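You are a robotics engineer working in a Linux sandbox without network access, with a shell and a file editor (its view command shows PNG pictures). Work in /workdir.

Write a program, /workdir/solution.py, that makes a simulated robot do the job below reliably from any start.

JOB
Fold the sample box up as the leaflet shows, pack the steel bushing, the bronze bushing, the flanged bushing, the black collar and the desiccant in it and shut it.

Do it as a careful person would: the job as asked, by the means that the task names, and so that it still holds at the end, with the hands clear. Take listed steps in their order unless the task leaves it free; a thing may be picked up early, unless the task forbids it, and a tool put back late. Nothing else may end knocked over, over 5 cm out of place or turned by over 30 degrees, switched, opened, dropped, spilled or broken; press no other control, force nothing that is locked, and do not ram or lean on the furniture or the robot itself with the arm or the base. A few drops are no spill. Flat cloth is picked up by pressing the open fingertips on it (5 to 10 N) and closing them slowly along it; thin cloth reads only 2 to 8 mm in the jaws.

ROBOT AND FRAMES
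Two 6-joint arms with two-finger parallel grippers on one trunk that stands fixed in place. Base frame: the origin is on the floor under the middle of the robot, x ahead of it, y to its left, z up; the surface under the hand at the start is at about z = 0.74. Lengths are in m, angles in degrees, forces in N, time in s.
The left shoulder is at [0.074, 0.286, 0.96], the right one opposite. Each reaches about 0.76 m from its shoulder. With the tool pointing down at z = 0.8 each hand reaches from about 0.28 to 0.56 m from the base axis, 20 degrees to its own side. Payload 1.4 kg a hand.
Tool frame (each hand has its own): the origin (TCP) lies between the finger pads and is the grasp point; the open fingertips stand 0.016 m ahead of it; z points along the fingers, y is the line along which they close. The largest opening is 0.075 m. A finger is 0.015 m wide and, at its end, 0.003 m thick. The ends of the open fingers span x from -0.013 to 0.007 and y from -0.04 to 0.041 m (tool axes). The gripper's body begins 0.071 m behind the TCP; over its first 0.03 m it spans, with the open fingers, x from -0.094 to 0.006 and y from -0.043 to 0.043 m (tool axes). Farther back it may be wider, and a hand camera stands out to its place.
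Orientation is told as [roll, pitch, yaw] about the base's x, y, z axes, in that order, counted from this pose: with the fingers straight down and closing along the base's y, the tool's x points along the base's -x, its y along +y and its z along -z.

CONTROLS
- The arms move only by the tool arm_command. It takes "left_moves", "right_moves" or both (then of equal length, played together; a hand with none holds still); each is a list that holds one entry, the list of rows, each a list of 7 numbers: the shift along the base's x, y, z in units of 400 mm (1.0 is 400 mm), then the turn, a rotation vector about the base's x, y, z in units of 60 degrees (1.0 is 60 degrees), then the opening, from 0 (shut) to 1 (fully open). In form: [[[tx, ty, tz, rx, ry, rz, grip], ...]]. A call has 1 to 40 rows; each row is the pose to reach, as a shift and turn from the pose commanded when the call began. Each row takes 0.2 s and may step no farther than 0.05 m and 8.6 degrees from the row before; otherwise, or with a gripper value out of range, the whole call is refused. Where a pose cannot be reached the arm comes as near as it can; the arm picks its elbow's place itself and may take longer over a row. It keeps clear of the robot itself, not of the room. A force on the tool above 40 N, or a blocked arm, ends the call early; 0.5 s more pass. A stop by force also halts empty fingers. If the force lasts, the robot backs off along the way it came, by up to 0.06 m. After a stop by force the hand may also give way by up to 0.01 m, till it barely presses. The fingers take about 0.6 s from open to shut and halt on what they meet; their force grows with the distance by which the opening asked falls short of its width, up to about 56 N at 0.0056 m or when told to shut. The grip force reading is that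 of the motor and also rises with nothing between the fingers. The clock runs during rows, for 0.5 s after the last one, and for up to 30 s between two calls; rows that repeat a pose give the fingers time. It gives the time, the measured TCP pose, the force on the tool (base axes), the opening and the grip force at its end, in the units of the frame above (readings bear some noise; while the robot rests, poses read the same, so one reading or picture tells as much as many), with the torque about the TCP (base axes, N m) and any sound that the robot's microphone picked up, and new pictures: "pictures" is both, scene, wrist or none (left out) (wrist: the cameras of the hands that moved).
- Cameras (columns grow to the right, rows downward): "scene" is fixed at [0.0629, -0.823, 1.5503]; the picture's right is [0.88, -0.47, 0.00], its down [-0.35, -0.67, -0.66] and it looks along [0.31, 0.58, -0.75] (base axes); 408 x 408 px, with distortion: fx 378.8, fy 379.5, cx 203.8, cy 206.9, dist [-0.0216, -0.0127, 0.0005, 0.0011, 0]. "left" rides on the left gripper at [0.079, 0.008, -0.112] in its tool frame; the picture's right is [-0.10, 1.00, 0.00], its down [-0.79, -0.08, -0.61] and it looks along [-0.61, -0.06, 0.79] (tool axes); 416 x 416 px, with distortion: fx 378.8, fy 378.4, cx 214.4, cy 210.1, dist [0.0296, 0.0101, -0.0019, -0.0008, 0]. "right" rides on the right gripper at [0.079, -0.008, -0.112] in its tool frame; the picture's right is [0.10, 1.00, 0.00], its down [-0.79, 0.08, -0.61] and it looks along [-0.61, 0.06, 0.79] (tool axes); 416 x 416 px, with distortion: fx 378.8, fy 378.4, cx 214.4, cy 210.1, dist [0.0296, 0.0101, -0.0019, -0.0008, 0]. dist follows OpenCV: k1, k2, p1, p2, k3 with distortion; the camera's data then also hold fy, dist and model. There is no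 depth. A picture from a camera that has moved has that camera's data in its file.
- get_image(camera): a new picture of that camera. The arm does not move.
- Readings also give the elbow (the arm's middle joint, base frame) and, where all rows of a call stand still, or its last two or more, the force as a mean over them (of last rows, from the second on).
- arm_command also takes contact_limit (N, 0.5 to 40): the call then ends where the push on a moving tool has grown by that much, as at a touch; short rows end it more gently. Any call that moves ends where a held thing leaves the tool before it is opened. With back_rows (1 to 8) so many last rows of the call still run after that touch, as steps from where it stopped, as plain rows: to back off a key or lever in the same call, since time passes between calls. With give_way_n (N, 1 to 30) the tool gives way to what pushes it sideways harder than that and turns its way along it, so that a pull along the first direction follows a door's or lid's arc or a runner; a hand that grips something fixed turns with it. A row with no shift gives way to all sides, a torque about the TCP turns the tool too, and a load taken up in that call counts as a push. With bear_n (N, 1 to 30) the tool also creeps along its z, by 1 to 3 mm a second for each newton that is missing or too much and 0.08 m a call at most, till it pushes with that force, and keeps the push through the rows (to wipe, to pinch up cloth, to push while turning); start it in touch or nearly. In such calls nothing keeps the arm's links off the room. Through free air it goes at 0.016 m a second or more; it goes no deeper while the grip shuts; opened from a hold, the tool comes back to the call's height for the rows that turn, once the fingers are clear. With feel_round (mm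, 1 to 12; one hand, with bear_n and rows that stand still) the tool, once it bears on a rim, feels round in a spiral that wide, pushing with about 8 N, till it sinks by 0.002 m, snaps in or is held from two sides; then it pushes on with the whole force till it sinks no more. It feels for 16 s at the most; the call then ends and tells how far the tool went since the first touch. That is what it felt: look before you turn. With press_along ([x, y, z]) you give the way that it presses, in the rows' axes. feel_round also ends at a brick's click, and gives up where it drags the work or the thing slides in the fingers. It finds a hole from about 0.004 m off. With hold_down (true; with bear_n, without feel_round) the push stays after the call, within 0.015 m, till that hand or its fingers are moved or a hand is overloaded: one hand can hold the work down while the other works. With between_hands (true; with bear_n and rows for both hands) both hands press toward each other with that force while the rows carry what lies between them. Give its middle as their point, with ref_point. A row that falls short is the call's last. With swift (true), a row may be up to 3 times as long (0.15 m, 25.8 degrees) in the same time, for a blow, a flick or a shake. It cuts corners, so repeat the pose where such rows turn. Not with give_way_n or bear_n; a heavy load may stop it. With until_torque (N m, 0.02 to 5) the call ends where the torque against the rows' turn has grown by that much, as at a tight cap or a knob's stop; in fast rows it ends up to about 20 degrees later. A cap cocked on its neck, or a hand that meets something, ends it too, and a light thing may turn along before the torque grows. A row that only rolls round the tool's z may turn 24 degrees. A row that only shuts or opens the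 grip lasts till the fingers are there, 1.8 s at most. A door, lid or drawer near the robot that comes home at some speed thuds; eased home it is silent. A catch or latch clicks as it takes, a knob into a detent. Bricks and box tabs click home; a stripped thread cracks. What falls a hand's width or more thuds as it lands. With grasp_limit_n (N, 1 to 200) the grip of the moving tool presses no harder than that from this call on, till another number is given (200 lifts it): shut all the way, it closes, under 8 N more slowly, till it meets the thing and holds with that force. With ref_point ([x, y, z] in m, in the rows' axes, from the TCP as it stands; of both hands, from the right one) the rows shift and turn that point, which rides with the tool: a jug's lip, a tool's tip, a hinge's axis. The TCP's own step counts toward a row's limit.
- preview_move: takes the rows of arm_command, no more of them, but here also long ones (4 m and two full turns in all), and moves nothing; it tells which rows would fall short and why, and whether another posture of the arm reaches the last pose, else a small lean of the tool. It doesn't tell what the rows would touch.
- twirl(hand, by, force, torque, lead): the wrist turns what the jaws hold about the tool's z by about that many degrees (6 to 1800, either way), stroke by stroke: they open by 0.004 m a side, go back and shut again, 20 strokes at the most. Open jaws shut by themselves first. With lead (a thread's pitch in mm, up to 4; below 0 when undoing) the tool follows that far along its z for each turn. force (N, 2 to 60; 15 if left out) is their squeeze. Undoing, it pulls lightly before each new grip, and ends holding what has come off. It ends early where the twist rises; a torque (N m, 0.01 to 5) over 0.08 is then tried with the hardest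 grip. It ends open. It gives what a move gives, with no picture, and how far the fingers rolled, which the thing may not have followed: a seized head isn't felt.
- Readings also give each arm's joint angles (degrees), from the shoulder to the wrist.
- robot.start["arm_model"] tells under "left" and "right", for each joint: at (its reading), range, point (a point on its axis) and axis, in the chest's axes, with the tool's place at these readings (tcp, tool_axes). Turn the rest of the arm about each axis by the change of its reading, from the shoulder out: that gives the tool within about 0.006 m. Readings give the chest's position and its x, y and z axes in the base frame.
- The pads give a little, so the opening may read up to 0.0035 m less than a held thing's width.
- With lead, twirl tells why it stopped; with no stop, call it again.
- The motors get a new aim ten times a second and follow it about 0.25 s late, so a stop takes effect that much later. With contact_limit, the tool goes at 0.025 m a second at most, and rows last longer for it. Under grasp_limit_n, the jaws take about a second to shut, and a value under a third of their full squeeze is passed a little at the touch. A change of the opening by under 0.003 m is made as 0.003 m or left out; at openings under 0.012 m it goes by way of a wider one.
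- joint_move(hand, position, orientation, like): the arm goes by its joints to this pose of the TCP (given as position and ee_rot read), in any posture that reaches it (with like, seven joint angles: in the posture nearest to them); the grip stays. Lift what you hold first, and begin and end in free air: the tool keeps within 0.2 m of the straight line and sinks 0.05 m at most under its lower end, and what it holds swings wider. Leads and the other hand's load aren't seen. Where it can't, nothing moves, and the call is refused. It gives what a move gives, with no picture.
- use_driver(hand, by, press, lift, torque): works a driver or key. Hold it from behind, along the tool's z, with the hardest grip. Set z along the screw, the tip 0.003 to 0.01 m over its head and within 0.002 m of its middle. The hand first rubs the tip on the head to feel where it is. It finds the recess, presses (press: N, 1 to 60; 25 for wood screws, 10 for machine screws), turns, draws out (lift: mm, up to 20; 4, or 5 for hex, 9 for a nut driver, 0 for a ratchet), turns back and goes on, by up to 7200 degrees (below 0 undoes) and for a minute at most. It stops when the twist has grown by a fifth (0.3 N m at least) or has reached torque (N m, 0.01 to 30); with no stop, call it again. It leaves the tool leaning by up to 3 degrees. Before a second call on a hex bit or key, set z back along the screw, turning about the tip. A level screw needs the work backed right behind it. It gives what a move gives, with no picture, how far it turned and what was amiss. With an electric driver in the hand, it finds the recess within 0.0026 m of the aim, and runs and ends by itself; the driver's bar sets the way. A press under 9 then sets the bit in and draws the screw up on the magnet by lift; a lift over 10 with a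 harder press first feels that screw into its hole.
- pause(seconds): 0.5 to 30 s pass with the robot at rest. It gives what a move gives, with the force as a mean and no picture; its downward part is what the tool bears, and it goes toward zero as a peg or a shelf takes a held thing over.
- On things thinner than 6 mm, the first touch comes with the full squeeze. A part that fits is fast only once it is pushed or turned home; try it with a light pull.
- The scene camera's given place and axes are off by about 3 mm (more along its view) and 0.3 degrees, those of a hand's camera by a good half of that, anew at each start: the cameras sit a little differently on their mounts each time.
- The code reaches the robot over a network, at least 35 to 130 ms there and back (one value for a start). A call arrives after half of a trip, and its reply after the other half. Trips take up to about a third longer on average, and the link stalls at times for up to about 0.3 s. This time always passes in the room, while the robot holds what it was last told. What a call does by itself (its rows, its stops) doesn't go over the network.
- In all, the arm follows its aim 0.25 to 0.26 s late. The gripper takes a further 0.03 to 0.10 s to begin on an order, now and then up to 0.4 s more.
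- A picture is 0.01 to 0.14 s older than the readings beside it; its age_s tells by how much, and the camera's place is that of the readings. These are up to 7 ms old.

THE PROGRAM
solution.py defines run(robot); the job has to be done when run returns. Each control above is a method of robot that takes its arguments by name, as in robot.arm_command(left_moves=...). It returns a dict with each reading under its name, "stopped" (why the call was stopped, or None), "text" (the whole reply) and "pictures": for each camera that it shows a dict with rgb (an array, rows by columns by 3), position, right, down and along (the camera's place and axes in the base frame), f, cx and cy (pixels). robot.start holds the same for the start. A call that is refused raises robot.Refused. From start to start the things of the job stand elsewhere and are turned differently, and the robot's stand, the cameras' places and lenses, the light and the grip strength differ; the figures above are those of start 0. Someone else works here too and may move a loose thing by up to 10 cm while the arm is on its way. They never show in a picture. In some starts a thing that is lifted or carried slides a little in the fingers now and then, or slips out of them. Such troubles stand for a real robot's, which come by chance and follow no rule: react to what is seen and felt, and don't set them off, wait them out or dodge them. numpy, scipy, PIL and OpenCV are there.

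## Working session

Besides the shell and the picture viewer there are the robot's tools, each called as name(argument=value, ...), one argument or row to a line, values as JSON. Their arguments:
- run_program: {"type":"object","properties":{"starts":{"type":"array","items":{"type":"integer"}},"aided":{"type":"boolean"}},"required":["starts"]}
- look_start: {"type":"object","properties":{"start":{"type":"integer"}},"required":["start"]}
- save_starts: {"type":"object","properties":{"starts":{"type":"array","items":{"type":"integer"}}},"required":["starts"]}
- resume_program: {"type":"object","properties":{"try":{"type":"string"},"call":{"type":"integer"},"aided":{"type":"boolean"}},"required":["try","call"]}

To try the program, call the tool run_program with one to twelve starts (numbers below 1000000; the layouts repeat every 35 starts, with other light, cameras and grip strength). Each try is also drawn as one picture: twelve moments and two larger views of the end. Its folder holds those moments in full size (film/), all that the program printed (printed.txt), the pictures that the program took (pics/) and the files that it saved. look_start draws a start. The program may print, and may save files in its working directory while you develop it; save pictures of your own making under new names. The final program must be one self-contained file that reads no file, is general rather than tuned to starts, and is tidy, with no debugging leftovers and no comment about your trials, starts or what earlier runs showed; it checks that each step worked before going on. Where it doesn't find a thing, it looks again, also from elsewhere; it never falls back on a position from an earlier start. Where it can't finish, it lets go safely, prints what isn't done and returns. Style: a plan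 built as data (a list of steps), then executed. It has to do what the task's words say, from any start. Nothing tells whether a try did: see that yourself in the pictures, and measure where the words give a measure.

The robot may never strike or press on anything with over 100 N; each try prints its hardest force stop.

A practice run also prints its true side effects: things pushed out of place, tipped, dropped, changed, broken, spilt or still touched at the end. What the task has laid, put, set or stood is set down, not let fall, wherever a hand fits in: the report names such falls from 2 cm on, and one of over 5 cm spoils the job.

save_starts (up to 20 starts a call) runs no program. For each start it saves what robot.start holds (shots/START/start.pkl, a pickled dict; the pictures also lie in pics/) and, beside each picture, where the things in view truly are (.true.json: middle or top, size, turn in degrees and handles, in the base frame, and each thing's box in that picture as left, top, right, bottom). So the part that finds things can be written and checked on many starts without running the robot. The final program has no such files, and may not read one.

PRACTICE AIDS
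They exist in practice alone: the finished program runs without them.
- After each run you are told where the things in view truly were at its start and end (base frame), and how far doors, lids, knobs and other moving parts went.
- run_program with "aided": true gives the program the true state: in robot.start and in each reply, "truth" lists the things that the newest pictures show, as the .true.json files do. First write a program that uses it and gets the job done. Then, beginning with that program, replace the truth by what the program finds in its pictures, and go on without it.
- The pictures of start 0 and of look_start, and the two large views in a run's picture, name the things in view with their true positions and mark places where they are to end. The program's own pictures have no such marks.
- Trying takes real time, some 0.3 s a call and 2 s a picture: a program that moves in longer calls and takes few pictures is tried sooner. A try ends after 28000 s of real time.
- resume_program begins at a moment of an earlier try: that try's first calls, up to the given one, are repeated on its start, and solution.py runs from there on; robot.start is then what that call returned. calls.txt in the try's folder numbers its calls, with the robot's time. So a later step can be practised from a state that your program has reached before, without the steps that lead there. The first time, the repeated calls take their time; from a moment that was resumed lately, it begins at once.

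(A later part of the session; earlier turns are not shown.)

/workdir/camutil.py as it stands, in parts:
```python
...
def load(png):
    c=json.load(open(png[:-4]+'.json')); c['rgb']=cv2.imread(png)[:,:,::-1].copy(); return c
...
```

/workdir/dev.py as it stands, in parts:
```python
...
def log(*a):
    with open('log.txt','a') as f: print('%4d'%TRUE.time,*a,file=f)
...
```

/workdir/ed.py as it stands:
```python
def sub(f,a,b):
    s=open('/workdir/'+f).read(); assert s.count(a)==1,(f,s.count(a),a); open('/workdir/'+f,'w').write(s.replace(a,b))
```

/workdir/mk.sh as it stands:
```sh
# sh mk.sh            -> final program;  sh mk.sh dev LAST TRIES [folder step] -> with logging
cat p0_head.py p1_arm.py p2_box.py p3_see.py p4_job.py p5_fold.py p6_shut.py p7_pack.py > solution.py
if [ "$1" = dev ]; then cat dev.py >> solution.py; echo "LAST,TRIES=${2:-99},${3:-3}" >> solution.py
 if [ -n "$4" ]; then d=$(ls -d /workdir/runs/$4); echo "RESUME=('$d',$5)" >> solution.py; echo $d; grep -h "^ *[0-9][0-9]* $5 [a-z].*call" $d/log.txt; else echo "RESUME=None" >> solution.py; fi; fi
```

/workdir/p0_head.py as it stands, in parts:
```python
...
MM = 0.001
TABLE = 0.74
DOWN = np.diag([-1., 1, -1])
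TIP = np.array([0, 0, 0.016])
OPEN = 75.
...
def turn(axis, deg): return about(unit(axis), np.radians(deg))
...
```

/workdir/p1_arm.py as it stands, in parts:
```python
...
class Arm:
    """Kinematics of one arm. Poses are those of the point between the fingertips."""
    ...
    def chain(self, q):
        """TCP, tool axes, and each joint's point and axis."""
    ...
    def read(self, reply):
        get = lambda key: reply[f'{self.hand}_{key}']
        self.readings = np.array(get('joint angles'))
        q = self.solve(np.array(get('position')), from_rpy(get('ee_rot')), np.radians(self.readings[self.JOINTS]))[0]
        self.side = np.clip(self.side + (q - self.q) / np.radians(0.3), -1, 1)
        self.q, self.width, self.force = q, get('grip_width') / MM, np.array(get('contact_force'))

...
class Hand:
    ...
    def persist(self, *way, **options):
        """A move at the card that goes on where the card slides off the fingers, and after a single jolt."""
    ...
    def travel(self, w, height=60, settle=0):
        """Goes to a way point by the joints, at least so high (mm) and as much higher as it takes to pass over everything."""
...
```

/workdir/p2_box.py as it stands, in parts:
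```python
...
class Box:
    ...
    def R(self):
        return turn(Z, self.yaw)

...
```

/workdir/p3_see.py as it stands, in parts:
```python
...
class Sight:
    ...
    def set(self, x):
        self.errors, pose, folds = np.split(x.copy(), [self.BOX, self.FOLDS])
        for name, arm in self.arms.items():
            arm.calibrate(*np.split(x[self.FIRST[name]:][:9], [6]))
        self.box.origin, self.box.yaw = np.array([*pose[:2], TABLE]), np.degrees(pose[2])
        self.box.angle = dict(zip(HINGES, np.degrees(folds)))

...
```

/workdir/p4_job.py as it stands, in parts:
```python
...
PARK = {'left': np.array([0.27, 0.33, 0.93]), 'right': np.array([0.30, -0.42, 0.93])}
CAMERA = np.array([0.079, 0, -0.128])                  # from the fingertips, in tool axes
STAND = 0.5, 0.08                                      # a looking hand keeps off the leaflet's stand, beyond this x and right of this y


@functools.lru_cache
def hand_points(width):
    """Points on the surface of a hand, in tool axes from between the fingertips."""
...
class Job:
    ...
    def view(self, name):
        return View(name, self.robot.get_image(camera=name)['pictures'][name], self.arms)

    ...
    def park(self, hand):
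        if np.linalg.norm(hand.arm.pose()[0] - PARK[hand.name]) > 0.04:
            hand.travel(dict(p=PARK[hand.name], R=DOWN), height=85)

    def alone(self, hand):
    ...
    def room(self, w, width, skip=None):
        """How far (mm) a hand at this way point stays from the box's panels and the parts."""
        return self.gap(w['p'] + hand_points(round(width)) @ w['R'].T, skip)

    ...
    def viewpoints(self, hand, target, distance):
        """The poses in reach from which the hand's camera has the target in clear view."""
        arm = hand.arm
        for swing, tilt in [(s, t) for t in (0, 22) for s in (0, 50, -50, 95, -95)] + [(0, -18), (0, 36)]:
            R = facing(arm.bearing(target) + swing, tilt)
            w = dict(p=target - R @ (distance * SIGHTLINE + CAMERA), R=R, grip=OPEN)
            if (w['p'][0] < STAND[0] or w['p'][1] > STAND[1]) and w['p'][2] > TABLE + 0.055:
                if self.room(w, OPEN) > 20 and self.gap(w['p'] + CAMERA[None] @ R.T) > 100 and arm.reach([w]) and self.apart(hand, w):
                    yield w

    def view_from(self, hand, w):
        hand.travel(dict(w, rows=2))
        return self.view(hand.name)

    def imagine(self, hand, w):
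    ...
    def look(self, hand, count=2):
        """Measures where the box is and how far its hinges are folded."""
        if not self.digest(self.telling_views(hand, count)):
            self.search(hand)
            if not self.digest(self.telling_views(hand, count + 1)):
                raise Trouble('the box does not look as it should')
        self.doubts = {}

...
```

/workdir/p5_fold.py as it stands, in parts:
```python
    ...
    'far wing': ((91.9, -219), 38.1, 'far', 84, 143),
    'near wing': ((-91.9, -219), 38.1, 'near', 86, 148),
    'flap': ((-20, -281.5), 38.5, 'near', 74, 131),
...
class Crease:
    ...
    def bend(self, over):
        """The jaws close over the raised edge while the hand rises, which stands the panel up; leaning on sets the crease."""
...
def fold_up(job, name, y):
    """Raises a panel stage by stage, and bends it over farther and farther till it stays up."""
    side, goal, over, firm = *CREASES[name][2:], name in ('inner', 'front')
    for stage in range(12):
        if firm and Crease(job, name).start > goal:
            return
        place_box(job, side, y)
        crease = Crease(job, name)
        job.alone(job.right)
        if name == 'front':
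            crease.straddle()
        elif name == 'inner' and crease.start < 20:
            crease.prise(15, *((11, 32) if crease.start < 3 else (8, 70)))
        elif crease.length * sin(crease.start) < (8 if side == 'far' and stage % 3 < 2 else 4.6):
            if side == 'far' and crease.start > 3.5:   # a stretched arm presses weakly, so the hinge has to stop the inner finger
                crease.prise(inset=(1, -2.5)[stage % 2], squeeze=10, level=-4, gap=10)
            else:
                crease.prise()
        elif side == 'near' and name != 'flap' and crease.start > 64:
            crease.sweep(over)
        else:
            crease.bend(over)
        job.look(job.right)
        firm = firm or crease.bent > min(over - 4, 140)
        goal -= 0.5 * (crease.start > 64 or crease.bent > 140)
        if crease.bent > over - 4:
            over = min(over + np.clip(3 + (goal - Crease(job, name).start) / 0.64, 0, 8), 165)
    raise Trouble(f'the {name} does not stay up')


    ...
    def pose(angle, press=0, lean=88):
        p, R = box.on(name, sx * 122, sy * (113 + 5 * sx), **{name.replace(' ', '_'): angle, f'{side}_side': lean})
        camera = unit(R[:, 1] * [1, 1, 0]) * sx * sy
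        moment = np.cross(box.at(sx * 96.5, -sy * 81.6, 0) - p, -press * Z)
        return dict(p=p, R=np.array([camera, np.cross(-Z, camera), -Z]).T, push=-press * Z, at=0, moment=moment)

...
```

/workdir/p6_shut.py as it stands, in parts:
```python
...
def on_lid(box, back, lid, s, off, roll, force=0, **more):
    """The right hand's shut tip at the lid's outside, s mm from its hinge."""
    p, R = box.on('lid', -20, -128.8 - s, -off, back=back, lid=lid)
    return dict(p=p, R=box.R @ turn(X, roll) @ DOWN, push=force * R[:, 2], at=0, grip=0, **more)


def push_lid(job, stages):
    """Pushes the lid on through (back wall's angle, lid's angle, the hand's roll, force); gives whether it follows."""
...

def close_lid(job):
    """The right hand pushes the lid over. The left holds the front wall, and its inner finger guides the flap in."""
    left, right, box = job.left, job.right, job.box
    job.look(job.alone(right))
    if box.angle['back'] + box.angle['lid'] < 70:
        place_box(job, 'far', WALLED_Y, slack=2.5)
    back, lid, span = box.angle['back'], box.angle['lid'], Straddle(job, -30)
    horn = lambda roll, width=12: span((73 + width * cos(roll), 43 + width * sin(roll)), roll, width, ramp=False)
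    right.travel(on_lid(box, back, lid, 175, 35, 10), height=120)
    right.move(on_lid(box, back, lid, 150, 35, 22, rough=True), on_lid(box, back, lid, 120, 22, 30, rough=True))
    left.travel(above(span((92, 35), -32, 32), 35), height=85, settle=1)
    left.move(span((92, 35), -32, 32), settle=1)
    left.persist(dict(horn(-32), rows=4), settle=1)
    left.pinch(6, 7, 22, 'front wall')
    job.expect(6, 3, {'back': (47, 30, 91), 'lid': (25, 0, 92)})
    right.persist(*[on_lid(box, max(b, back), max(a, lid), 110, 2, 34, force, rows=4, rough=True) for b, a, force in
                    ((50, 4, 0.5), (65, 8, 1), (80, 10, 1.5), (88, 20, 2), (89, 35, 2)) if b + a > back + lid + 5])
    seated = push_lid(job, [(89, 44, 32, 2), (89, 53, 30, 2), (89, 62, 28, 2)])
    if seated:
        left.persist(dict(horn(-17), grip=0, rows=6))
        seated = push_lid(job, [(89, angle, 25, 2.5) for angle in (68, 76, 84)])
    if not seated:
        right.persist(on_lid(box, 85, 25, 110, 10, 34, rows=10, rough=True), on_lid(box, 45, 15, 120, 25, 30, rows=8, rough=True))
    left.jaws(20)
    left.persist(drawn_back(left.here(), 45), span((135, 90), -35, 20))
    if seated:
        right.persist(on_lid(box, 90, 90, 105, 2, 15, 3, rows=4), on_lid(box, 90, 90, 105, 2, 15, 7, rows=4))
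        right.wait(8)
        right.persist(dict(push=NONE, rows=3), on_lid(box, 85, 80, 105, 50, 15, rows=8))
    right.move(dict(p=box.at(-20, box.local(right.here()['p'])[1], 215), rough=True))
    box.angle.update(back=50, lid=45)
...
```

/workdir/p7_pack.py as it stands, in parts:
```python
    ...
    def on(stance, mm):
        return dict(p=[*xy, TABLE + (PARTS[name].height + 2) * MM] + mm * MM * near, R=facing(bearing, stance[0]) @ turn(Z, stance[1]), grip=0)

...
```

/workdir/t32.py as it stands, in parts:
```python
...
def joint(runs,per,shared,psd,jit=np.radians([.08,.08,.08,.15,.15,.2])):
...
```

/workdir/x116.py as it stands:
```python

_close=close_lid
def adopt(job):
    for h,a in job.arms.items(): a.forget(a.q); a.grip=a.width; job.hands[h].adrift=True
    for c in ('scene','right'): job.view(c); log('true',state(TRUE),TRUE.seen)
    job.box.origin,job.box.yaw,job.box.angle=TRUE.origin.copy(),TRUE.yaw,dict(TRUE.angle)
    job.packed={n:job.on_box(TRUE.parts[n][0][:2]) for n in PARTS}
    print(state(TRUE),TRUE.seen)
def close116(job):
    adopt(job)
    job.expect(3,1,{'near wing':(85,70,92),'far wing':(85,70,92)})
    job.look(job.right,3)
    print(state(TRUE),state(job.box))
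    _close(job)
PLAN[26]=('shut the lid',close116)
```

resume_program(
  try="116_start116",
  call=1023,
  aided=true,
)

```text
start 116: the program ran to its end; ended at 2846 s after 45 calls; force stops 0; side effects: ship box flap is still touched; picture: runs/118_start116/film.png
truly, at the start (base frame, m): sample box middle [0.531, -0.161, 0.741], turned 155.0 degrees; steel bushing middle [0.471, 0.097, 0.75], turned -82.0 degrees; sample box inside top [0.53, -0.162, 0.743], turned 155.0 degrees; bronze bushing middle [0.39, 0.154, 0.75], turned 129.0 degrees; flanged bushing middle [0.341, 0.305, 0.75], turned -50.0 degrees; black collar middle [0.58, 0.149, 0.748], turned -77.0 degrees; desiccant middle [0.545, 0.313, 0.75], turned -36.0 degrees; sample box right side middle [0.421, -0.111, 0.741], turned to 0.0 degrees (shut 90.0, open 0.0); sample box right back ear middle [0.378, -0.206, 0.741], turned to 0.0 degrees (shut 90.0, open 0.0); sample box right front ear middle [0.467, -0.013, 0.741], turned to -0.0 degrees (shut 90.0, open 0.0); sample box right lid wing middle [0.344, -0.304, 0.741], turned to 0.0 degrees (shut 90.0, open 0.0); sample box back wall middle [0.487, -0.256, 0.741], turned to -0.0 degrees (shut 90.0, open 0.0); sample box front wall middle [0.575, -0.065, 0.741], turned to -0.0 degrees (shut 90.0, open 0.0); sample box wall top middle [0.586, -0.041, 0.741], turned to -0.0 degrees (shut 90.0, open 0.0); sample box inner wall middle [0.597, -0.017, 0.741], turned to 0.0 degrees (shut 90.0, open 0.0); sample box lid middle [0.445, -0.347, 0.741], turned to 0.0 degrees (shut 90.0, open 0.0)
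truly, at the end (base frame, m): sample box middle [0.391, -0.23, 0.741], turned 177.0 degrees; steel bushing middle [0.391, -0.208, 0.753], turned -148.0 degrees; sample box inside top [0.391, -0.232, 0.743], turned 177.0 degrees; bronze bushing middle [0.446, -0.21, 0.753], turned 61.0 degrees; flanged bushing middle [0.412, -0.263, 0.753], turned -159.0 degrees; black collar middle [0.354, -0.259, 0.751], turned -168.0 degrees; desiccant middle [0.342, -0.201, 0.753], turned -180.0 degrees; sample box lid flap middle [0.383, -0.396, 0.923], turned to 80.5 degrees (shut 90.0, open 0.0); sample box right lid wing middle [0.29, -0.359, 0.854], turned to 80.8 degrees (shut 90.0, open 0.0); sample box lid middle [0.384, -0.379, 0.843], turned to 19.6 degrees (shut 90.0, open 0.0); sample box left lid wing middle [0.478, -0.368, 0.854], turned to 86.0 degrees (shut 90.0, open 0.0); sample box right back ear middle [0.317, -0.307, 0.765], turned to 86.2 degrees (shut 90.0, open 0.0); sample box back wall middle [0.386, -0.329, 0.758], turned to 44.5 degrees (shut 90.0, open 0.0); sample box left back ear middle [0.457, -0.314, 0.765], turned to 86.2 degrees (shut 90.0, open 0.0); sample box right side middle [0.294, -0.226, 0.765], turned to 89.8 degrees (shut 90.0, open 0.0); sample box left side middle [0.487, -0.235, 0.765], turned to 89.8 degrees (shut 90.0, open 0.0)
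truly, parts that move: sample box right side turns from 90 (shut) to 0 (open) degrees: 0 at the start, 0 to 140.8 on the way, 89.8 at the end; sample box right back ear turns from 90 (shut) to 0 (open) degrees: 0 at the start, -13.2 to 139.2 on the way, 86.2 at the end; sample box right front ear turns from 90 (shut) to 0 (open) degrees: -0 at the start, -13.2 to 140.1 on the way, 89.6 at the end; sample box right lid wing turns from 90 (shut) to 0 (open) degrees: 0 at the start, 0 to 139.2 on the way, 80.8 at the end; sample box back wall turns from 90 (shut) to 0 (open) degrees: -0 at the start, -0.8 to 45 on the way, 44.5 at the end; sample box front wall turns from 90 (shut) to 0 (open) degrees: -0 at the start, -0.4 to 90.5 on the way, 89.4 at the end; sample box wall top turns from 90 (shut) to 0 (open) degrees: -0 at the start, -0 to 127.8 on the way, 94.8 at the end; sample box inner wall turns from 90 (shut) to 0 (open) degrees: 0 at the start, -0.9 to 109.7 on the way, 84.3 at the end
|392 -232 -2.5 0| fr=89 top=95 in=84 bk=33 lid=6 fl=78 ns=90 nfe=90 nbe=85 nw=83 fs=89 ffe=90 fbe=84 fw=86 ['near side', 'near front ear', 'near back ear', 'front', 'top', 'inner', 'back', 'lid', 'near wing']
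|392 -232 -2.5 0| fr=89 top=95 in=84 bk=33 lid=6 fl=78 ns=90 nfe=90 nbe=85 nw=83 fs=90 ffe=90 fbe=85 fw=86 |391 -235 -2.8 0| fr=89 top=95 in=84 bk=33 lid=6 fl=78 ns=90 nfe=90 nbe=85 nw=84 fs=90 ffe=90 fbe=84 fw=86
26: the lid does not stay shut
FAILED 26 shut the lid
t2845 cpu3 |391 -230 -2.7 0| fr=89 top=95 in=84 bk=45 lid=20 fl=79 ns=90 nfe=90 nbe=86 nw=81 fs=90 ffe=90 fbe=86 fw=86
```

```bash
cd /workdir && cat runs/118_start116/log.txt; cut -c1-170 runs/118_start116/trace.txt | sed 's/fr=89 //; s/ns=.. nfe=.. //; s/fs=.. ffe=.. //'; echo; awk '/ 18 raise the back/,/ 19 press the/' runs/117_start116/log.txt; awk '/ 26 shut/,0' runs/117_start116/log.txt; for d in runs/114_* runs/117_*; do echo $(basename $d) $(awk '/ 18 raise the back/,/ 19 press the/' $d/log.txt | grep -o 'bk=[^ ]*\|lid=[^ ]*\|reach.*'); done
```

```text
2743 26 shut the lid call 969 
2743 true |392 -232 -2.5 0| fr=89 top=95 in=84 bk=33 lid=6 fl=78 ns=90 nfe=90 nbe=85 nw=83 fs=89 ffe=90 fbe=84 fw=86 ['near side', 'near front ear', 'near back ear', 'front', 'top', 'inner', 'back', 'lid', 'near wing']
2743 true |392 -232 -2.5 0| fr=89 top=95 in=84 bk=33 lid=6 fl=78 ns=90 nfe=90 nbe=85 nw=83 fs=89 ffe=90 fbe=84 fw=86 ['near side', 'near front ear', 'near back ear', 'front', 'top', 'inner', 'back', 'lid', 'near wing']
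2758   see#0 r3 mis0.01  d-1,-3,-0.2 at 391,-232,-2 nw=84~1/83 fw=86~1/86
2772   see#1 r2 mis0.01  d-2,-2,0.0
2840   see#2 r3 mis0.01  d0,-3,-0.5 at 390,-230,-2 bk=45~1/45 lid=20~1/20
2840   TROUBLE the lid does not stay shut
972 2745 r view_from:918/travel:306 [-115   11  143] w74.8 g0 [4 0 1] |392 -232 -2.5 0| top=95 in=84 bk=33 lid=6 fl=78 nbe=85 nw=83 fbe=84
974 2748 r view_from:918/travel:308 [  60 -102  178] w74.8 g0 [-6 -1 -2] |392 -232 -2.8 0| top=95 in=84 bk=33 lid=6 fl=78 nbe=85 nw=83 fbe
976 2751 r view_from:918/travel:308 [ -86 -133  198] w74.8 g0 [ 4 -2  1] |392 -232 -2.5 0| top=95 in=84 bk=33 lid=6 fl=78 nbe=85 nw=83 fbe
978 2759 r view_from:918/travel:308 [-114 -165  197] w74.8 g0 [-4  0 -2] |392 -232 -2.5 0| top=95 in=84 bk=33 lid=6 fl=78 nbe=85 nw=83 fbe
980 2767 r view_from:918/travel:308 [   6 -155  186] w74.8 g0 [-4  2 -2] |392 -232 -2.6 0| top=95 in=84 bk=33 lid=6 fl=78 nbe=85 nw=83 fbe
982 2772 r view_from:918/travel:308 [ 17 -16 103] w74.8 g0 [ 5  0 -1] |392 -232 -2.6 0| top=95 in=84 bk=33 lid=6 fl=78 nbe=85 nw=83 fbe=85
984 2777 r close_lid:1583/travel:308 [ -27 -273  123] w0.4 g0 [ 1 -1  1] |392 -232 -2.6 0| top=95 in=84 bk=33 lid=6 fl=78 nbe=85 nw=83 fbe
985 2779 r close116:1954/close_lid:1584 [ -21 -232  101] w0.4 g0 [ 0 -1  2] |392 -232 -2.6 0| top=95 in=84 bk=33 lid=6 fl=78 nbe=85 nw=83 
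986 2780 l close_lid:1585/travel:306 [-144  564  210] w56.8 g0 [3 0 1] |392 -232 -2.6 0| top=95 in=84 bk=33 lid=7 fl=78 nbe=85 nw=83 fbe=8
988 2786 l close_lid:1585/travel:308 [-35  88  86] w31.6 g0 [-2  2  1] |392 -232 -2.4 0| top=95 in=84 bk=33 lid=7 fl=78 nbe=85 nw=83 fbe=8
989 2787 l close_lid:1585/travel:308 [-31  85  91] w31.6 g0 [ 0  1 -2] |392 -232 -2.4 0| top=95 in=84 bk=33 lid=8 fl=78 nbe=85 nw=83 fbe=8
990 2789 l close116:1954/close_lid:1586 [-33  85  54] w31.6 g0 [ 1 -1  2] |392 -232 -2.4 0| top=95 in=84 bk=33 lid=8 fl=78 nbe=85 nw=83 fb
991 2790 l close116:1954/close_lid:1586 [-32  85  55] w31.6 g0 [ 4 -6 -2] |392 -232 -2.4 0| top=95 in=84 bk=33 lid=8 fl=78 nbe=85 nw=83 fb
992 2792 l close116:1954/close_lid:1587 [-33  83  54] w13.2 g18 [ 2 -1  4] |392 -232 -2.7 0| top=95 in=84 bk=33 lid=8 fl=78 nbe=85 nw=83 f
993 2793 l close116:1954/close_lid:1587 [-31  85  54] w13.2 g17 [1 0 4] |392 -232 -2.7 0| top=95 in=84 bk=33 lid=8 fl=78 nbe=85 nw=83 fbe=
994 2794 l pinch:336/jaws:328 [-31  85  54] w13.6 g8 [ 0 -1  3] |392 -232 -2.7 0| top=95 in=84 bk=33 lid=8 fl=78 nbe=85 nw=83 fbe=85 fw=86
995 2799 r close116:1954/close_lid:1590 [-19 -28 154] w0.0 g0 [ 5 -4  0] |392 -232 -2.7 0| top=95 in=84 bk=33 lid=32 fl=78 nbe=85 nw=83 fb
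996 2801 r close_lid:1592/push_lid:1569 [-19 -15 143] w0.4 g0 [ 2 -3  2] |392 -232 -2.7 0| top=95 in=84 bk=33 lid=41 fl=78 nbe=85 nw=83 fb
997 2802 r close_lid:1592/push_lid:1569 [-19 -13 141] w0.4 g0 [ 0 -8 13] |392 -232 -2.7 0| top=95 in=84 bk=33 lid=42 fl=78 nbe=85 nw=82 fb
998 2804 r close_lid:1592/push_lid:1569 [-20 -11 141] w0.4 g0 [  2 -14  22] |392 -232 -2.7 0| top=95 in=84 bk=33 lid=42 fl=78 nbe=85 nw=81 fs=90 ffe=90
999 2808 r close116:1954/close_lid:1597 [ -21 -200  142] w0.4 g0 [-5  3 -1] |392 -232 -2.7 0| top=95 in=84 bk=33 lid=20 fl=78 nbe=85 nw=81 fs=90 ffe=90
1000 2809 l close_lid:1598/jaws:328 [-31  85  54] w20.4 g0 [ 1 -1  1] |392 -232 -2.7 0| top=95 in=84 bk=33 lid=20 fl=78 nbe=85 nw=81 fbe=8
1001 2810 l close116:1954/close_lid:1599 [-26 136 107] w20.4 g0 [ 2 -4 -1] |391 -230 -2.8 0| top=95 in=84 bk=45 lid=20 fl=78 nbe=85 nw=81 
1002 2812 r close116:1954/close_lid:1604 [  22 -226  208] w0.4 g0 [-3  2 -1] |391 -230 -2.6 0| top=95 in=84 bk=45 lid=20 fl=78 nbe=85 nw=81 fs=90 ffe=9
1003 2816 l park:878/travel:308 [-145  559  211] w20.4 g0 [ 3 -1  2] |391 -230 -2.7 0| top=95 in=84 bk=45 lid=20 fl=78 nbe=86 nw=81 fbe=86
1004 2819 r park:878/travel:308 [ -79 -184  207] w0.4 g0 [ 4 -3  2] |391 -230 -2.7 0| top=95 in=84 bk=45 lid=20 fl=78 nbe=86 nw=81 fbe=86 
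1006 2825 r view_from:918/travel:308 [ -11 -210  201] w75.2 g0 [1 0 2] |391 -230 -2.7 0| top=95 in=84 bk=45 lid=20 fl=78 nbe=86 nw=81 fbe=
1008 2834 r view_from:918/travel:308 [-23 -56 227] w75.2 g0 [ 0 -1 -2] |391 -230 -2.7 0| top=95 in=84 bk=45 lid=20 fl=78 nbe=86 nw=81 fbe=
1009 2837 r view_from:918/travel:308 [  0 -35 117] w75.2 g0 [ 1 -1  1] |391 -230 -2.7 0| top=95 in=84 bk=45 lid=20 fl=78 nbe=86 nw=81 fbe=
1011 2840 r view_from:918/travel:308 [-28 -94 204] w75.2 g0 [4 1 1] |391 -230 -2.7 0| top=95 in=84 bk=45 lid=20 fl=78 nbe=86 nw=81 fbe=86 
1013 2846 r park:878/travel:308 [ -85 -186  206] w75.2 g0 [-1 -1  2] |391 -230 -2.7 0| top=95 in=84 bk=45 lid=20 fl=79 nbe=86 nw=81 fbe=86

2139 18 raise the back wall call 737 
2147   see#80 r1 mis0.01  d-1,-2,-0.3
2168   see#81 r2 mis0.01  d-1,-2,-0.2 at 381,-225,0 top=79~2/94 in=93~4/85 fs=90~1/90 fbe=83~2/79
2181   see#82 r1 mis0.01  d-1,-2,-0.4
2239   see#83 r2 mis0.01  d-3,-3,0.2 at 387,-223,-3 top=87~4/88 in=93~4/91? bk=35~2/35 lid=8~2/7
2240 19 press the front wall home call 777 
2565 26 shut the lid call 968 
2572   see#112 r2 mis0.01  d-2,-1,0.1
2645   see#113 r3 mis0.03  d-2,-2,-0.1 at 385,-219,-3 top=89~3/92 in=90~3/87 bk=89~1/88 lid=89~1/94 fl=78~1/86 nbe=85~2/90
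2647 27 take the hands clear call 1005 
2652 28 end call 1007
114_start31 bk=36~2/37 lid=4~2/3
114_start37 bk=28~2/25 lid=14~2/17
114_start39
114_start40 bk=33~1/32 lid=9~2/10
114_start45 bk=37~2/36 lid=6~2/7
114_start46 bk=34~1/33 lid=8~2/9
114_start47 bk=39~1/39 lid=4~2/3
114_start53 bk=32~1/31 lid=9~2/11
114_start68 bk=35~1/34 lid=5~2/6
114_start69 bk=38~1/38 lid=2~2/2
117_start116 bk=35~2/35 lid=8~2/7
117_start120 bk=34~2/34 lid=8~2/7
117_start121
```

```bash
cd /workdir && cat > t60.py <<'E'
import sys,glob,pickle,numpy as np
out=[]
for d in sorted(glob.glob('runs/1[01][0-9]_*')):
    try: S=[pickle.load(open(f'{d}/state{k}.pkl','rb')) for k in (16,17,18,26)]
    except Exception as e: continue
    t=[s['true']['angle'] for s in S]; e=[s['box']['angle'] for s in S]
    try: end=pickle.load(open(f'{d}/state28.pkl','rb'))['true']['angle']; end='%.1f'%(end['back']+end['lid'])
    except Exception: end='-'
    print(d[5:].ljust(13),' '.join('%.1f/%.1f'%(a['near wing'],b['near wing']) for a,b in zip(e,t)),'| fw %.1f/%.1f'%(e[2]['far wing'],t[2]['far wing']),'%.1f'%t[3]['far wing'],'| fl %.0f/%.0f'%(e[2]['flap'],t[2]['flap']),'| top',' '.join('%.0f'%x['top'] for x in t[2:]),'|',end)
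E
python t60.py; cat runs/117_start121/log.txt | cut -c1-150; tail -12 runs/117_start121/trace.txt | cut -c1-120
```

```text
100_start27   87.4/85.5 85.8/85.3 85.8/85.1 85.7/85.0 | fw 84.8/84.5 84.5 | fl 79/78 | top 87 89 | 182.5
100_start28   87.2/85.5 86.7/85.3 86.7/85.1 86.3/85.1 | fw 84.0/84.2 84.1 | fl 79/78 | top 94 93 | 182.5
100_start30   85.3/84.7 84.5/84.6 84.3/84.4 83.9/84.4 | fw 86.7/86.3 86.2 | fl 78/77 | top 94 95 | 182.5
100_start58   86.6/84.6 85.8/84.5 85.8/84.1 85.6/84.1 | fw 86.3/86.1 86.1 | fl 83/82 | top 84 83 | 182.5
100_start59   88.3/85.6 86.6/85.4 86.5/85.2 86.5/85.1 | fw 84.2/84.6 84.5 | fl 79/78 | top 86 87 | 182.5
110_start38   88.6/87.4 87.1/87.2 87.1/87.0 86.9/87.0 | fw 86.1/86.4 86.3 | fl 78/78 | top 91 91 | 182.4
110_start42   85.9/85.4 85.7/85.4 85.7/85.3 85.6/85.3 | fw 86.5/86.3 86.2 | fl 78/78 | top 81 82 | 182.5
110_start44   87.4/85.8 86.1/85.6 86.1/85.5 86.6/85.4 | fw 85.5/86.1 86.0 | fl 79/78 | top 93 91 | 182.4
110_start54   86.3/83.7 85.3/83.6 85.3/83.4 84.1/83.4 | fw 85.6/86.0 86.0 | fl 79/78 | top 94 91 | 182.4
110_start60   86.8/84.9 85.3/84.8 85.2/84.6 85.0/84.5 | fw 85.6/86.2 86.1 | fl 79/78 | top 80 82 | 182.5
111_start31   86.1/84.8 85.8/84.6 85.8/84.4 85.4/84.4 | fw 86.0/85.8 85.8 | fl 79/77 | top 81 82 | 182.5
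111_start32   87.6/85.9 86.8/85.8 86.8/85.6 86.8/85.6 | fw 85.1/86.1 86.0 | fl 79/78 | top 95 95 | 182.5
111_start35   86.6/85.1 86.6/85.0 86.6/84.7 86.1/84.7 | fw 86.3/86.3 86.2 | fl 79/78 | top 88 87 | 182.4
111_start36   87.2/87.0 87.5/86.9 87.5/86.6 87.4/86.6 | fw 85.3/86.1 86.0 | fl 79/78 | top 94 95 | 182.5
111_start41   88.4/86.4 87.4/86.2 87.4/86.1 87.4/86.0 | fw 86.4/86.3 86.2 | fl 79/78 | top 95 95 | 182.5
111_start48   86.3/85.1 85.5/84.9 85.5/84.7 85.6/84.6 | fw 85.8/86.2 86.2 | fl 78/78 | top 95 95 | 182.4
111_start68   87.7/85.9 87.4/85.7 87.4/85.6 87.4/85.5 | fw 86.4/86.4 86.2 | fl 78/78 | top 82 91 | -
111_start69   86.2/84.4 84.8/84.2 84.8/84.0 84.6/84.0 | fw 85.6/85.7 85.7 | fl 78/78 | top 93 91 | 182.4
114_start31   86.8/84.4 86.1/84.2 86.0/84.0 86.0/84.0 | fw 86.2/86.3 86.2 | fl 79/78 | top 94 91 | 182.4
114_start37   85.2/84.6 84.9/84.4 85.0/84.3 85.1/84.2 | fw 86.1/86.2 86.1 | fl 78/78 | top 93 91 | 182.5
114_start40   88.7/86.7 87.9/86.5 87.8/86.3 87.3/86.3 | fw 85.9/85.9 85.8 | fl 79/78 | top 94 92 | 182.5
114_start45   87.9/86.0 87.4/85.8 87.3/85.8 86.8/85.6 | fw 85.9/86.3 86.3 | fl 78/78 | top 87 88 | 182.4
114_start46   86.1/84.0 86.0/83.9 85.9/83.7 85.9/83.7 | fw 85.6/86.0 85.9 | fl 79/78 | top 88 89 | 182.5
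114_start47   86.9/85.7 85.7/85.5 85.9/85.5 85.8/85.3 | fw 85.8/86.0 85.9 | fl 79/78 | top 87 86 | 182.5
114_start53   84.8/84.7 84.7/84.6 84.7/84.6 84.6/84.6 | fw 85.7/86.1 86.0 | fl 79/78 | top 95 95 | 182.5
114_start68   86.3/84.8 85.8/84.6 85.8/84.4 85.7/84.4 | fw 86.5/86.4 86.3 | fl 79/78 | top 95 95 | 182.5
114_start69   86.4/84.5 84.9/84.3 84.9/84.2 84.7/84.1 | fw 86.0/86.2 86.1 | fl 79/78 | top 87 85 | 182.4
117_start116  87.2/86.5 87.3/86.4 87.3/86.2 87.2/86.1 | fw 85.5/85.9 85.9 | fl 79/78 | top 94 92 | 182.5
117_start120  88.6/86.8 87.6/86.7 87.6/86.5 87.3/86.5 | fw 86.0/86.2 86.1 | fl 78/78 | top 84 82 | 182.5
   1 0 find the blank call 1 
  12 1 calibrate the right hand call 9 
  62   cut ['telling_views', 'view_from', 'travel'] row 19 (row 19: the arm would meet the robot's body; short by 0.011 m and 1.0 degrees)
  63   TROUBLE row 19 (row 19: the arm would meet the robot's body; short by 0.011 m and 1.0 degrees)
 122   cut ['telling_views', 'view_from', 'travel'] row 19 (row 19: the arm would meet the robot's body; short by 0.011 m and 1.0 degrees)
 123   TROUBLE row 19 (row 19: the arm would meet the robot's body; short by 0.011 m and 1.0 degrees)
 182   cut ['telling_views', 'view_from', 'travel'] row 19 (row 19: the arm would meet the robot's body; short by 0.011 m and 1.0 degrees)
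 183   TROUBLE row 19 (row 19: the arm would meet the robot's body; short by 0.011 m and 1.0 degrees)
54 146 r view_from:918/travel:308 [-27 151  81] w75.1 g0 [-4 -5 -1] |337 -189 -1.5 0| 
55 147 r view_from:918/travel:308 [-30 165  79] w75.1 g0 [-3 -6  0] |337 -189 -1.5 0| 
57 153 r view_from:918/travel:308 [-30 104  80] w75.1 g0 [ 3  4 -1] |337 -189 -1.5 0| 
59 158 r view_from:918/travel:308 [ 34  98 170] w75.1 g0 [-5 -3 -1] |337 -189 -1.5 0| 
61 167 r view_from:918/travel:308 [-37 162 169] w75.1 g0 [ 0  0 -2] |337 -189 -1.5 0| 
62 169 r view_from:918/travel:308 [-30 171 170] w75.1 g0 [-1 -1 -2] |337 -189 -1.5 0| 
64 173 r view_from:918/travel:308 [ -18 -168   80] w75.1 g0 [5 1 0] |337 -189 -1.4 0| 
66 178 r view_from:918/travel:308 [ 93 105 142] w75.1 g0 [-7 -5 -2] |337 -189 -1.5 0| 
68 182 r view_from:918/travel:308 [-135   43   85] w75.1 g0 [ 2  2 -1] |337 -189 -1.5 0| 
69 183 r view_from:918/travel:308 [-91  79 107] w75.1 g0 [-2 -3  1] |337 -189 -1.5 0| 
70 184 r park:878/travel:306 [-90  78 107] w75.1 g0 [0 3 1] |337 -189 -1.5 0| 
72 192 r park:878/travel:308 [ -42 -236  206] w75.1 g0 [ 1  1 -3] |337 -189 -1.4 0| 
```

```bash
cd /workdir && grep -h "^ *[0-9]* 1[2-5] \|^ *[0-9]* 19 \|^ *[0-9]* 20 " runs/117_start120/log.txt; for d in 117_start120 117_start116; do echo $d; awk '/ 12 crease/,/ 14 roll/' runs/$d/log.txt | grep -o 'top=[^ ]*\|in=[^ ]*\|fr=[^ ]*' | tr '\n' ' '; echo; done; grep "roll_in\|seat_tabs\|press_home" runs/117_start120/trace.txt | sed 's/|[^|]*|//; s/bk=.*//; s/ns=.*//' | cut -c1-110; grep "press_home" -A3 runs/117_start120/trace.txt | tail -5 | sed 's/|[^|]*|//; s/bk=.*//' | cut -c1-110; grep -n "'top'\|'inner'\|'front'" p2_box.py
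```

```text
  12 1 calibrate the right hand call 9 
1008 12 crease the inner wall call 372 
1268 13 raise the front wall call 453 
1375 14 roll in and lock the inner wall call 488 
1557 15 fold up the near wing call 574 
2365 19 press the front wall home call 844 
2395 20 pack the steel bushing call 858 
117_start120
top=3~5/3 in=-0~6/-1 top=6~5/7 in=0~6/-0 top=18~5/23 in=4~6/-1 top=15~6/21 in=63~5/57 fr=7~1/7 top=18~4/27 in=67~4/57 fr=36~1/36 top=18~3/27 in=67~3/57 
117_start116
top=4~5/4 in=1~6/-1 top=16~6/16 in=3~6/5 top=24~6/17 in=12~6/22 top=46~4/55 in=30~4/19 fr=9~1/10 top=46~2/55 in=35~3/23 fr=39~1/38 top=45~2/55 in=33~2/21 
532 1463 l roll_in:1413/travel:308 [-71 142  88] w72.0 g0 [0 0 2]  fr=35 top=27 in=57 
533 1464 l roll_in:1413/travel:308 [-71 141  90] w72.0 g0 [ 2 -1 -3]  fr=35 top=27 in=57 
534 1466 l lock_front:1465/roll_in:1414 [-62 103  62] w72.0 g0 [-2  3  2]  fr=35 top=27 in=57 
535 1467 l lock_front:1465/roll_in:1414 [-56  99  68] w72.0 g0 [-1  0 -2]  fr=35 top=27 in=57 
536 1469 l lock_front:1465/roll_in:1416 [-61  71  84] w72.2 g1 [-4  9  2]  fr=80 top=27 in=57 
537 1472 l lock_front:1465/roll_in:1418 [-59  76  77] w41.3 g1 [0 2 2]  fr=90 top=27 in=57 
538 1476 l lock_front:1465/roll_in:1418 [-63  63  68] w38.2 g0 [-3  7  1]  fr=90 top=32 in=66 
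539 1479 l lock_front:1465/roll_in:1418 [-66  54  60] w35.4 g0 [-4 10  3]  fr=90 top=39 in=84 
540 1482 l lock_front:1465/roll_in:1420 [-65  57  33] w32.3 g1 [0 1 3]  fr=89 top=44 in=105 
541 1486 l lock_front:1465/roll_in:1422 [-64  69  29] w9.1 g11 [ 5 -8  0]  fr=91 top=57 in=122 
542 1489 l lock_front:1465/roll_in:1422 [-64  69  29] w8.5 g42 [ 3 -7  0]  fr=91 top=58 in=121 
543 1492 l lock_front:1465/roll_in:1427 [-64  66  33] w16.0 g3 [-2  4  3]  fr=90 top=52 in=118 
546 1496 r lock_front:1466/seat_tabs:1438 [-23 -63  16] w0.0 g11 [-1 -2  5]  fr=91 top=58 in=121 
547 1500 r seat_tabs:1439/travel:308 [76 77 86] w0.0 g11 [0 0 2]  fr=91 top=59 in=120 
548 1501 r seat_tabs:1439/travel:308 [74 75 86] w0.0 g11 [-3  0  0]  fr=91 top=59 in=120 
549 1503 r lock_front:1466/seat_tabs:1440 [73 76 70] w0.0 g11 [ 1 -1  3]  fr=91 top=59 in=120 
550 1504 r lock_front:1466/seat_tabs:1440 [74 74 70] w0.0 g11 [-5 -2  1]  fr=91 top=59 in=120 
551 1506 r seat_tabs:1441/bear:277 [73 74 65] w0.0 g11 [ 0  1 21]  fr=90 top=59 in=120 
552 1507 r lock_front:1466/seat_tabs:1443 [73 73 65] w0.0 g11 [-1  2 20]  fr=90 top=60 in=120 
553 1510 l lock_front:1466/seat_tabs:1446 [-63  68  33] w11.5 g5 [ 0 -2 -1]  fr=90 top=69 in=107 
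554 1512 l lock_front:1466/seat_tabs:1446 [-62  69  33] w9.0 g12 [0 1 0]  fr=90 top=71 in=109 
555 1513 r lock_front:1466/seat_tabs:1443 [73 73 63] w0.0 g11 [-4  0 24]  fr=90 top=71 in=109 
556 1516 l lock_front:1466/seat_tabs:1446 [-62  69  36] w13.1 g0 [-3  6 -1]  fr=90 top=83 in=96 
557 1517 r lock_front:1466/seat_tabs:1443 [72 71 61] w0.0 g11 [-2  0 24]  fr=90 top=83 in=96 
558 1518 r lock_front:1466/seat_tabs:1443 [71 71 60] w0.0 g11 [-2  2 24]  fr=90 top=84 in=95 
559 1519 r lock_front:1466/seat_tabs:1443 [71 71 60] w0.0 g11 [-1  1 25]  fr=90 top=84 in=95 
560 1520 r lock_front:1466/seat_tabs:1443 [71 71 61] w0.0 g11 [-2  1 23]  fr=90 top=84 in=95 
561 1521 l seat_tabs:1447/jaws:328 [-62  69  38] w16.2 g0 [-3  6  1]  fr=90 top=84 in=95 
563 1529 r lock_front:1466/seat_tabs:1449 [ 42 -88 128] w0.0 g11 [ 5 -2  0]  fr=89 top=85 in=94 
564 1531 l lock_front:1466/seat_tabs:1450 [-61  69  38] w30.1 g0 [-2  4  0]  fr=89 top=85 in=94 
565 1532 l lock_front:1466/seat_tabs:1451 [-97  68  94] w30.1 g0 [ 0  1 -1]  fr=89 top=85 in=94 
848 2376 r press_home:1547/arrive:985 [ 0 78 92] w0.0 g36 [-4 -1  0]  fr=90 top=82 in=97 
849 2377 r press_home:1548 [ 1 79 71] w0.0 g37 [ 0 -1  1]  fr=90 top=82 in=97 
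850 2378 r press_home:1548 [ 0 78 72] w0.0 g37 [ 4  1 -2]  fr=90 top=82 in=97 
851 2380 r press_home:1549/bear:277 [-3 77 62] w0.0 g37 [ 2 -1 21]  fr=90 top=82 in=97 
853 2385 r press_home:1551 [  5  80 113] w0.0 g37 [ 1  0 -1]  fr=90 top=82 in=97 
851 2380 r press_home:1549/bear:277 [-3 77 62] w0.0 g37 [ 2 -1 21]  fr=90 top=82 in=97 
853 2385 r press_home:1551 [  5  80 113] w0.0 g37 [ 1  0 -1]  fr=90 top=82 in=97 
854 2391 r view_from:918/travel:308 [-20  15 116] w74.9 g0 [-4  1 -1]  fr=90 top=82 in=97 
856 2394 r view_from:918/travel:308 [-12 105 165] w74.9 g0 [ 1  0 -2]  fr=90 top=82 in=97 
859 2402 r park:878/travel:308 [ -93 -204  208] w74.9 g0 [ 4 -1  1]  fr=90 top=82 in=97 
14:    'front': ('base', (0, 81.6), (0, 1), whole([(96.5, 81.6), (96.5, 128.6)])),
15:    'top': ('front', (0, 128.6), (0, 1), whole([(94, 128.6), (94, 135.4)])),
16:    'inner': ('top', (0, 135.4), (0, 1),
```

```bash
cd /workdir && cat > t61.py <<'E'
import glob,pickle,re,numpy as np,sys
src=''.join(open(f).read() for f in 'p0_head.py p1_arm.py p2_box.py p3_see.py p4_job.py'.split()); exec(src)
np.set_printoptions(precision=3,suppress=True)
rows=[]
for d in sorted(glob.glob('runs/11[0-7]_*')):
    try: J=pickle.load(open(d+'/joint.pkl','rb')); st=pickle.load(open(d+'/start.pkl','rb')); L=open(d+'/log.txt').read()
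    except Exception: continue
    T={int(l.split()[0]):l.split()[1:4] for l in open(d+'/trace.txt')}
    cuts={l.split()[0] for l in L.splitlines() if "robot's body" in l and ' cut ' in l}
    arms={h:Arm(st,h) for h in ('left','right')}
    for n,stack,A in J:
        if n not in T: continue
        h='left' if T[n][1]=='l' else 'right'; a=arms[h]; p,R,P,_=a.chain(A[h]['q'])
        pts=np.vstack([p+R@TIP+hand_points(75)@R.T,P[3:]])
        r=np.linalg.norm(pts[:,:2],axis=1); k=r.argmin(); j=pts[:,0].argmin()
        rows.append((T[n][0] in cuts,r[k],d[5:],h,T[n][2],pts[k],pts[j],P[3]))
seen=set()
for r in sorted(rows,key=lambda r:r[1]):
    key=(r[0],r[2],r[4])
    if key in seen: continue
    seen.add(key)
    if r[0] or len(seen)<14: print('CUT' if r[0] else '   ','%.3f'%r[1],*r[2:])
E
python t61.py | cut -c1-170
```

```text
    0.049 114_start47 right view_from:918/travel:308 [ 0.049 -0.005  0.984] [ 0.047 -0.037  0.982] [ 0.175 -0.037  1.129]
    0.075 114_start53 right view_from:918/travel:308 [ 0.074 -0.011  0.977] [ 0.073 -0.027  0.977] [ 0.199 -0.025  1.127]
    0.075 111_start36 right view_from:916/travel:306 [ 0.073 -0.018  0.978] [ 0.063 -0.065  0.977] [ 0.189 -0.079  1.128]
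    0.103 114_start40 right view_from:918/travel:308 [ 0.099 -0.029  0.977] [ 0.09  -0.06   0.977] [ 0.214 -0.083  1.127]
    0.108 111_start68 left view_from:916/travel:306 [ 0.107 -0.017  1.09 ] [ 0.105 -0.033  1.091] [ 0.254 -0.023  1.19 ]
    0.111 110_start31 left view_from:916/travel:306 [ 0.111 -0.004  1.09 ] [ 0.107 -0.036  1.09 ] [ 0.256 -0.026  1.192]
    0.113 114_start31 left view_from:918/travel:308 [ 0.112 -0.018  1.091] [ 0.111 -0.033  1.091] [ 0.259 -0.021  1.191]
    0.123 114_start39 left view_from:918/travel:308 [ 0.12  -0.023  1.052] [ 0.12  -0.023  1.052] [ 0.272 -0.016  1.188]
    0.124 111_start48 right view_from:916/travel:306 [ 0.117 -0.041  0.978] [ 0.111 -0.056  0.978] [ 0.234 -0.086  1.129]
    0.127 110_start60 left view_from:916/travel:306 [ 0.126 -0.012  1.091] [ 0.125 -0.028  1.091] [ 0.272 -0.014  1.193]
    0.128 114_start45 right view_from:918/travel:308 [ 0.12  -0.044  0.977] [ 0.12  -0.044  0.977] [ 0.243 -0.071  1.127]
CUT 0.129 117_start121 right view_from:918/travel:308 [ 0.129 -0.013  0.919] [ 0.129 -0.013  0.919] [ 0.219 -0.107  1.069]
    0.142 110_start54 left view_from:916/travel:306 [ 0.142 -0.004  1.09 ] [0.142 0.028 1.09 ] [0.29  0.007 1.189]
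CUT 0.286 114_start39 right prise:1213/bear:277 [ 0.187 -0.217  0.822] [ 0.187 -0.217  0.822] [ 0.265 -0.255  0.994]
CUT 0.290 114_start39 right let_go:1048 [ 0.225 -0.183  0.865] [ 0.188 -0.282  0.824] [ 0.268 -0.335  0.994]
```

```bash
cd /workdir && cat > t62.py <<'E'
import glob,pickle,re,numpy as np,sys
src=''.join(open(f).read() for f in 'p0_head.py p1_arm.py p2_box.py p3_see.py p4_job.py'.split()); exec(src)
np.set_printoptions(precision=3,suppress=True)
rows=[]
for d in sorted(glob.glob('runs/1[01][0-9]_*')):
    try: J=pickle.load(open(d+'/joint.pkl','rb')); st=pickle.load(open(d+'/start.pkl','rb')); L=open(d+'/log.txt').read()
    except Exception: continue
    T={int(l.split()[0]):l.split()[1:4] for l in open(d+'/trace.txt')}
    arms={h:Arm(st,h) for h in ('left','right')}
    for n,stack,A in J:
        if n not in T or 'view_from' not in T[n][2]: continue
        h='left' if T[n][1]=='l' else 'right'; a=arms[h]; p,R,P,_=a.chain(A[h]['q'])
        pts=p+R@TIP+hand_points(75)@R.T; pts=pts[pts[:,2]<0.965]
        if len(pts): rows.append((pts[:,0].min(),d[5:],h,n,pts[pts[:,0].argmin()]))
rows.sort(key=lambda r:r[0]); xs=np.array([r[0] for r in rows])
print(len(rows),[(t,int((xs<t).sum())) for t in (0.13,0.14,0.15,0.16,0.17,0.18,0.19,0.2,0.22)])
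for r in rows[:10]: print(*r[1:])
E
python t62.py
```

```text
5349 [(0.13, 62), (0.14, 81), (0.15, 118), (0.16, 159), (0.17, 211), (0.18, 299), (0.19, 411), (0.2, 523), (0.22, 768)]
114_start47 right 23 [ 0.055 -0.036  0.961]
111_start36 right 10 [ 0.071 -0.066  0.957]
114_start53 right 20 [ 0.081 -0.027  0.957]
111_start35 right 12 [ 0.096 -0.536  0.958]
110_start35 right 12 [ 0.096 -0.536  0.958]
110_start35 right 13 [ 0.097 -0.54   0.957]
111_start35 right 13 [ 0.097 -0.54   0.957]
114_start40 right 21 [ 0.098 -0.062  0.956]
111_start68 right 12 [ 0.098 -0.535  0.958]
114_start68 right 12 [ 0.099 -0.536  0.958]
```

```bash
cd /workdir && sed -i 's/^rows.sort.*/rows.sort(key=lambda r:r[0]); xs=np.array([r[0] for r in rows])/; s/pts\[:,2\]<0.965/(pts[:,2]<0.95)\&(abs(pts[:,1])<0.4)/' t62.py && python t62.py
```

```text
4787 [(0.13, 11), (0.14, 26), (0.15, 35), (0.16, 51), (0.17, 70), (0.18, 140), (0.19, 215), (0.2, 291), (0.22, 467)]
114_start47 right 23 [ 0.062 -0.035  0.942]
111_start36 right 10 [ 0.078 -0.068  0.938]
114_start53 right 20 [ 0.089 -0.028  0.938]
114_start40 right 21 [ 0.105 -0.064  0.938]
114_start39 left 59 [ 0.117 -0.152  0.935]
100_start26 right 10 [ 0.125 -0.104  0.939]
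111_start48 right 14 [ 0.127 -0.061  0.939]
110_start44 left 57 [ 0.127 -0.146  0.935]
114_start45 left 70 [ 0.127 -0.161  0.938]
117_start121 right 68 [ 0.129 -0.013  0.919]
```

```bash
cd /workdir && mkdir -p old/c118 && cp p*.py old/c118/ && python - <<'E'
from ed import sub
sub('p5_fold.py',"'near wing': ((-91.9, -219), 38.1, 'near', 86, 148),","'near wing': ((-91.9, -219), 38.1, 'near', 87.4, 149),")
sub('p5_fold.py',"""            crease.bend(over)
        job.look(job.right)
""","""            crease.bend(over)
        job.look(job.right, 3 if name == 'near wing' and crease.bent else 2)
""")
sub('p4_job.py',"""beyond this x and right of this y
""","""beyond this x and right of this y
TRUNK = np.array([0.17, 0.4, 0.95])                    # and off the robot's trunk, which lies within these x, y and z
""")
sub('p4_job.py',"""            if (w['p'][0] < STAND[0] or w['p'][1] > STAND[1]) and w['p'][2] > TABLE + 0.055:
""","""            at_trunk = (np.abs(w['p'] + hand_points(OPEN) @ R.T) < TRUNK).all(1).any()
            if (w['p'][0] < STAND[0] or w['p'][1] > STAND[1]) and w['p'][2] > TABLE + 0.055 and not at_trunk:
""")
sub('p4_job.py',"""        hand.travel(dict(w, rows=2))
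        return self.view(hand.name)
""",'''        """A picture from the way point, or from as near to it as the robot's own body lets the hand come."""
        try:
            hand.travel(dict(w, rows=2))
        except Stopped as stop:
            if 'would meet' not in str(stop):
                raise
        return self.view(hand.name)
''')
sub('p4_job.py',"""        if np.linalg.norm(hand.arm.pose()[0] - PARK[hand.name]) > 0.04:
            hand.travel(dict(p=PARK[hand.name], R=DOWN), height=85)
""","""        w = dict(p=PARK[hand.name], R=DOWN)
        if self.room(w, OPEN) < 10:
            w['p'] = w['p'] * [1, 1.2, 1]
        if np.linalg.norm(hand.arm.pose()[0] - w['p']) > 0.04:
            hand.travel(w, height=85)
""")
sub('p6_shut.py','''def close_lid(job):
''','''def tuck_wing(job):
    """Frees a near wing that lands on the side's edge: one fingertip pushes the lid on while the other presses the wing in."""
    box = job.box

    def astride(lid, width, lean):
        p, R = box.on('lid', -39, -233.8, -2, back=89, lid=lid)
        axes = box.R @ turn(X, 32) @ turn(Y, -lean) @ turn(Z, -90) @ DOWN
        return dict(p=p - width / 2 * MM * axes[:, 1], R=axes, grip=width, ramp=True, push=2 * R[:, 2], at=width / 2, rows=5, rough=True)

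    job.right.persist(on_lid(box, 89, 28, 105, 2, 32, 2, rows=5, rough=True), *[astride(*stage) for stage in (
        (28, 0, 0), (28, 72, -6), (28, 72, 25), (30, 56, 25), (44, 56, 25), (58, 56, 25), (58, 72, 25), (58, 72, -10), (58, 0, -10))])


def close_lid(job):
''')
sub('p6_shut.py',"""    seated = push_lid(job, [(89, 44, 32, 2), (89, 53, 30, 2), (89, 62, 28, 2)])
    if seated:
""","""    seated = push_lid(job, [(89, 44, 32, 2), (89, 53, 30, 2), (89, 62, 28, 2)])
    if not seated:
        tuck_wing(job)
        seated = push_lid(job, [(89, 62, 28, 2)])
    if seated:
""")
E
grep -n "^OPEN\|^DOWN\|OPEN =\|OPEN,.*=" p0_head.py; python - <<'E'
exec(open('/workdir/p0_head.py').read())
np.set_printoptions(precision=2,suppress=True)
print(turn(X,32)@turn(Y,-25)@turn(Z,-90)@DOWN); print(turn(X,32)@turn(Y,-25)@turn(Z,90)@DOWN)
E
```

```text
16:DOWN = np.diag([-1., 1, -1])
18:OPEN = 75.
[[-0.    0.91  0.42]
 [ 0.85 -0.22  0.48]
 [ 0.53  0.36 -0.77]]
[[-0.   -0.91  0.42]
 [-0.85  0.22  0.48]
 [-0.53 -0.36 -0.77]]
```

```bash
cd /workdir && sh mk.sh dev 27 1 117_start116 26; cat x116.py >> solution.py
```

```text
/workdir/runs/117_start116
2565 26 shut the lid call 968 
```

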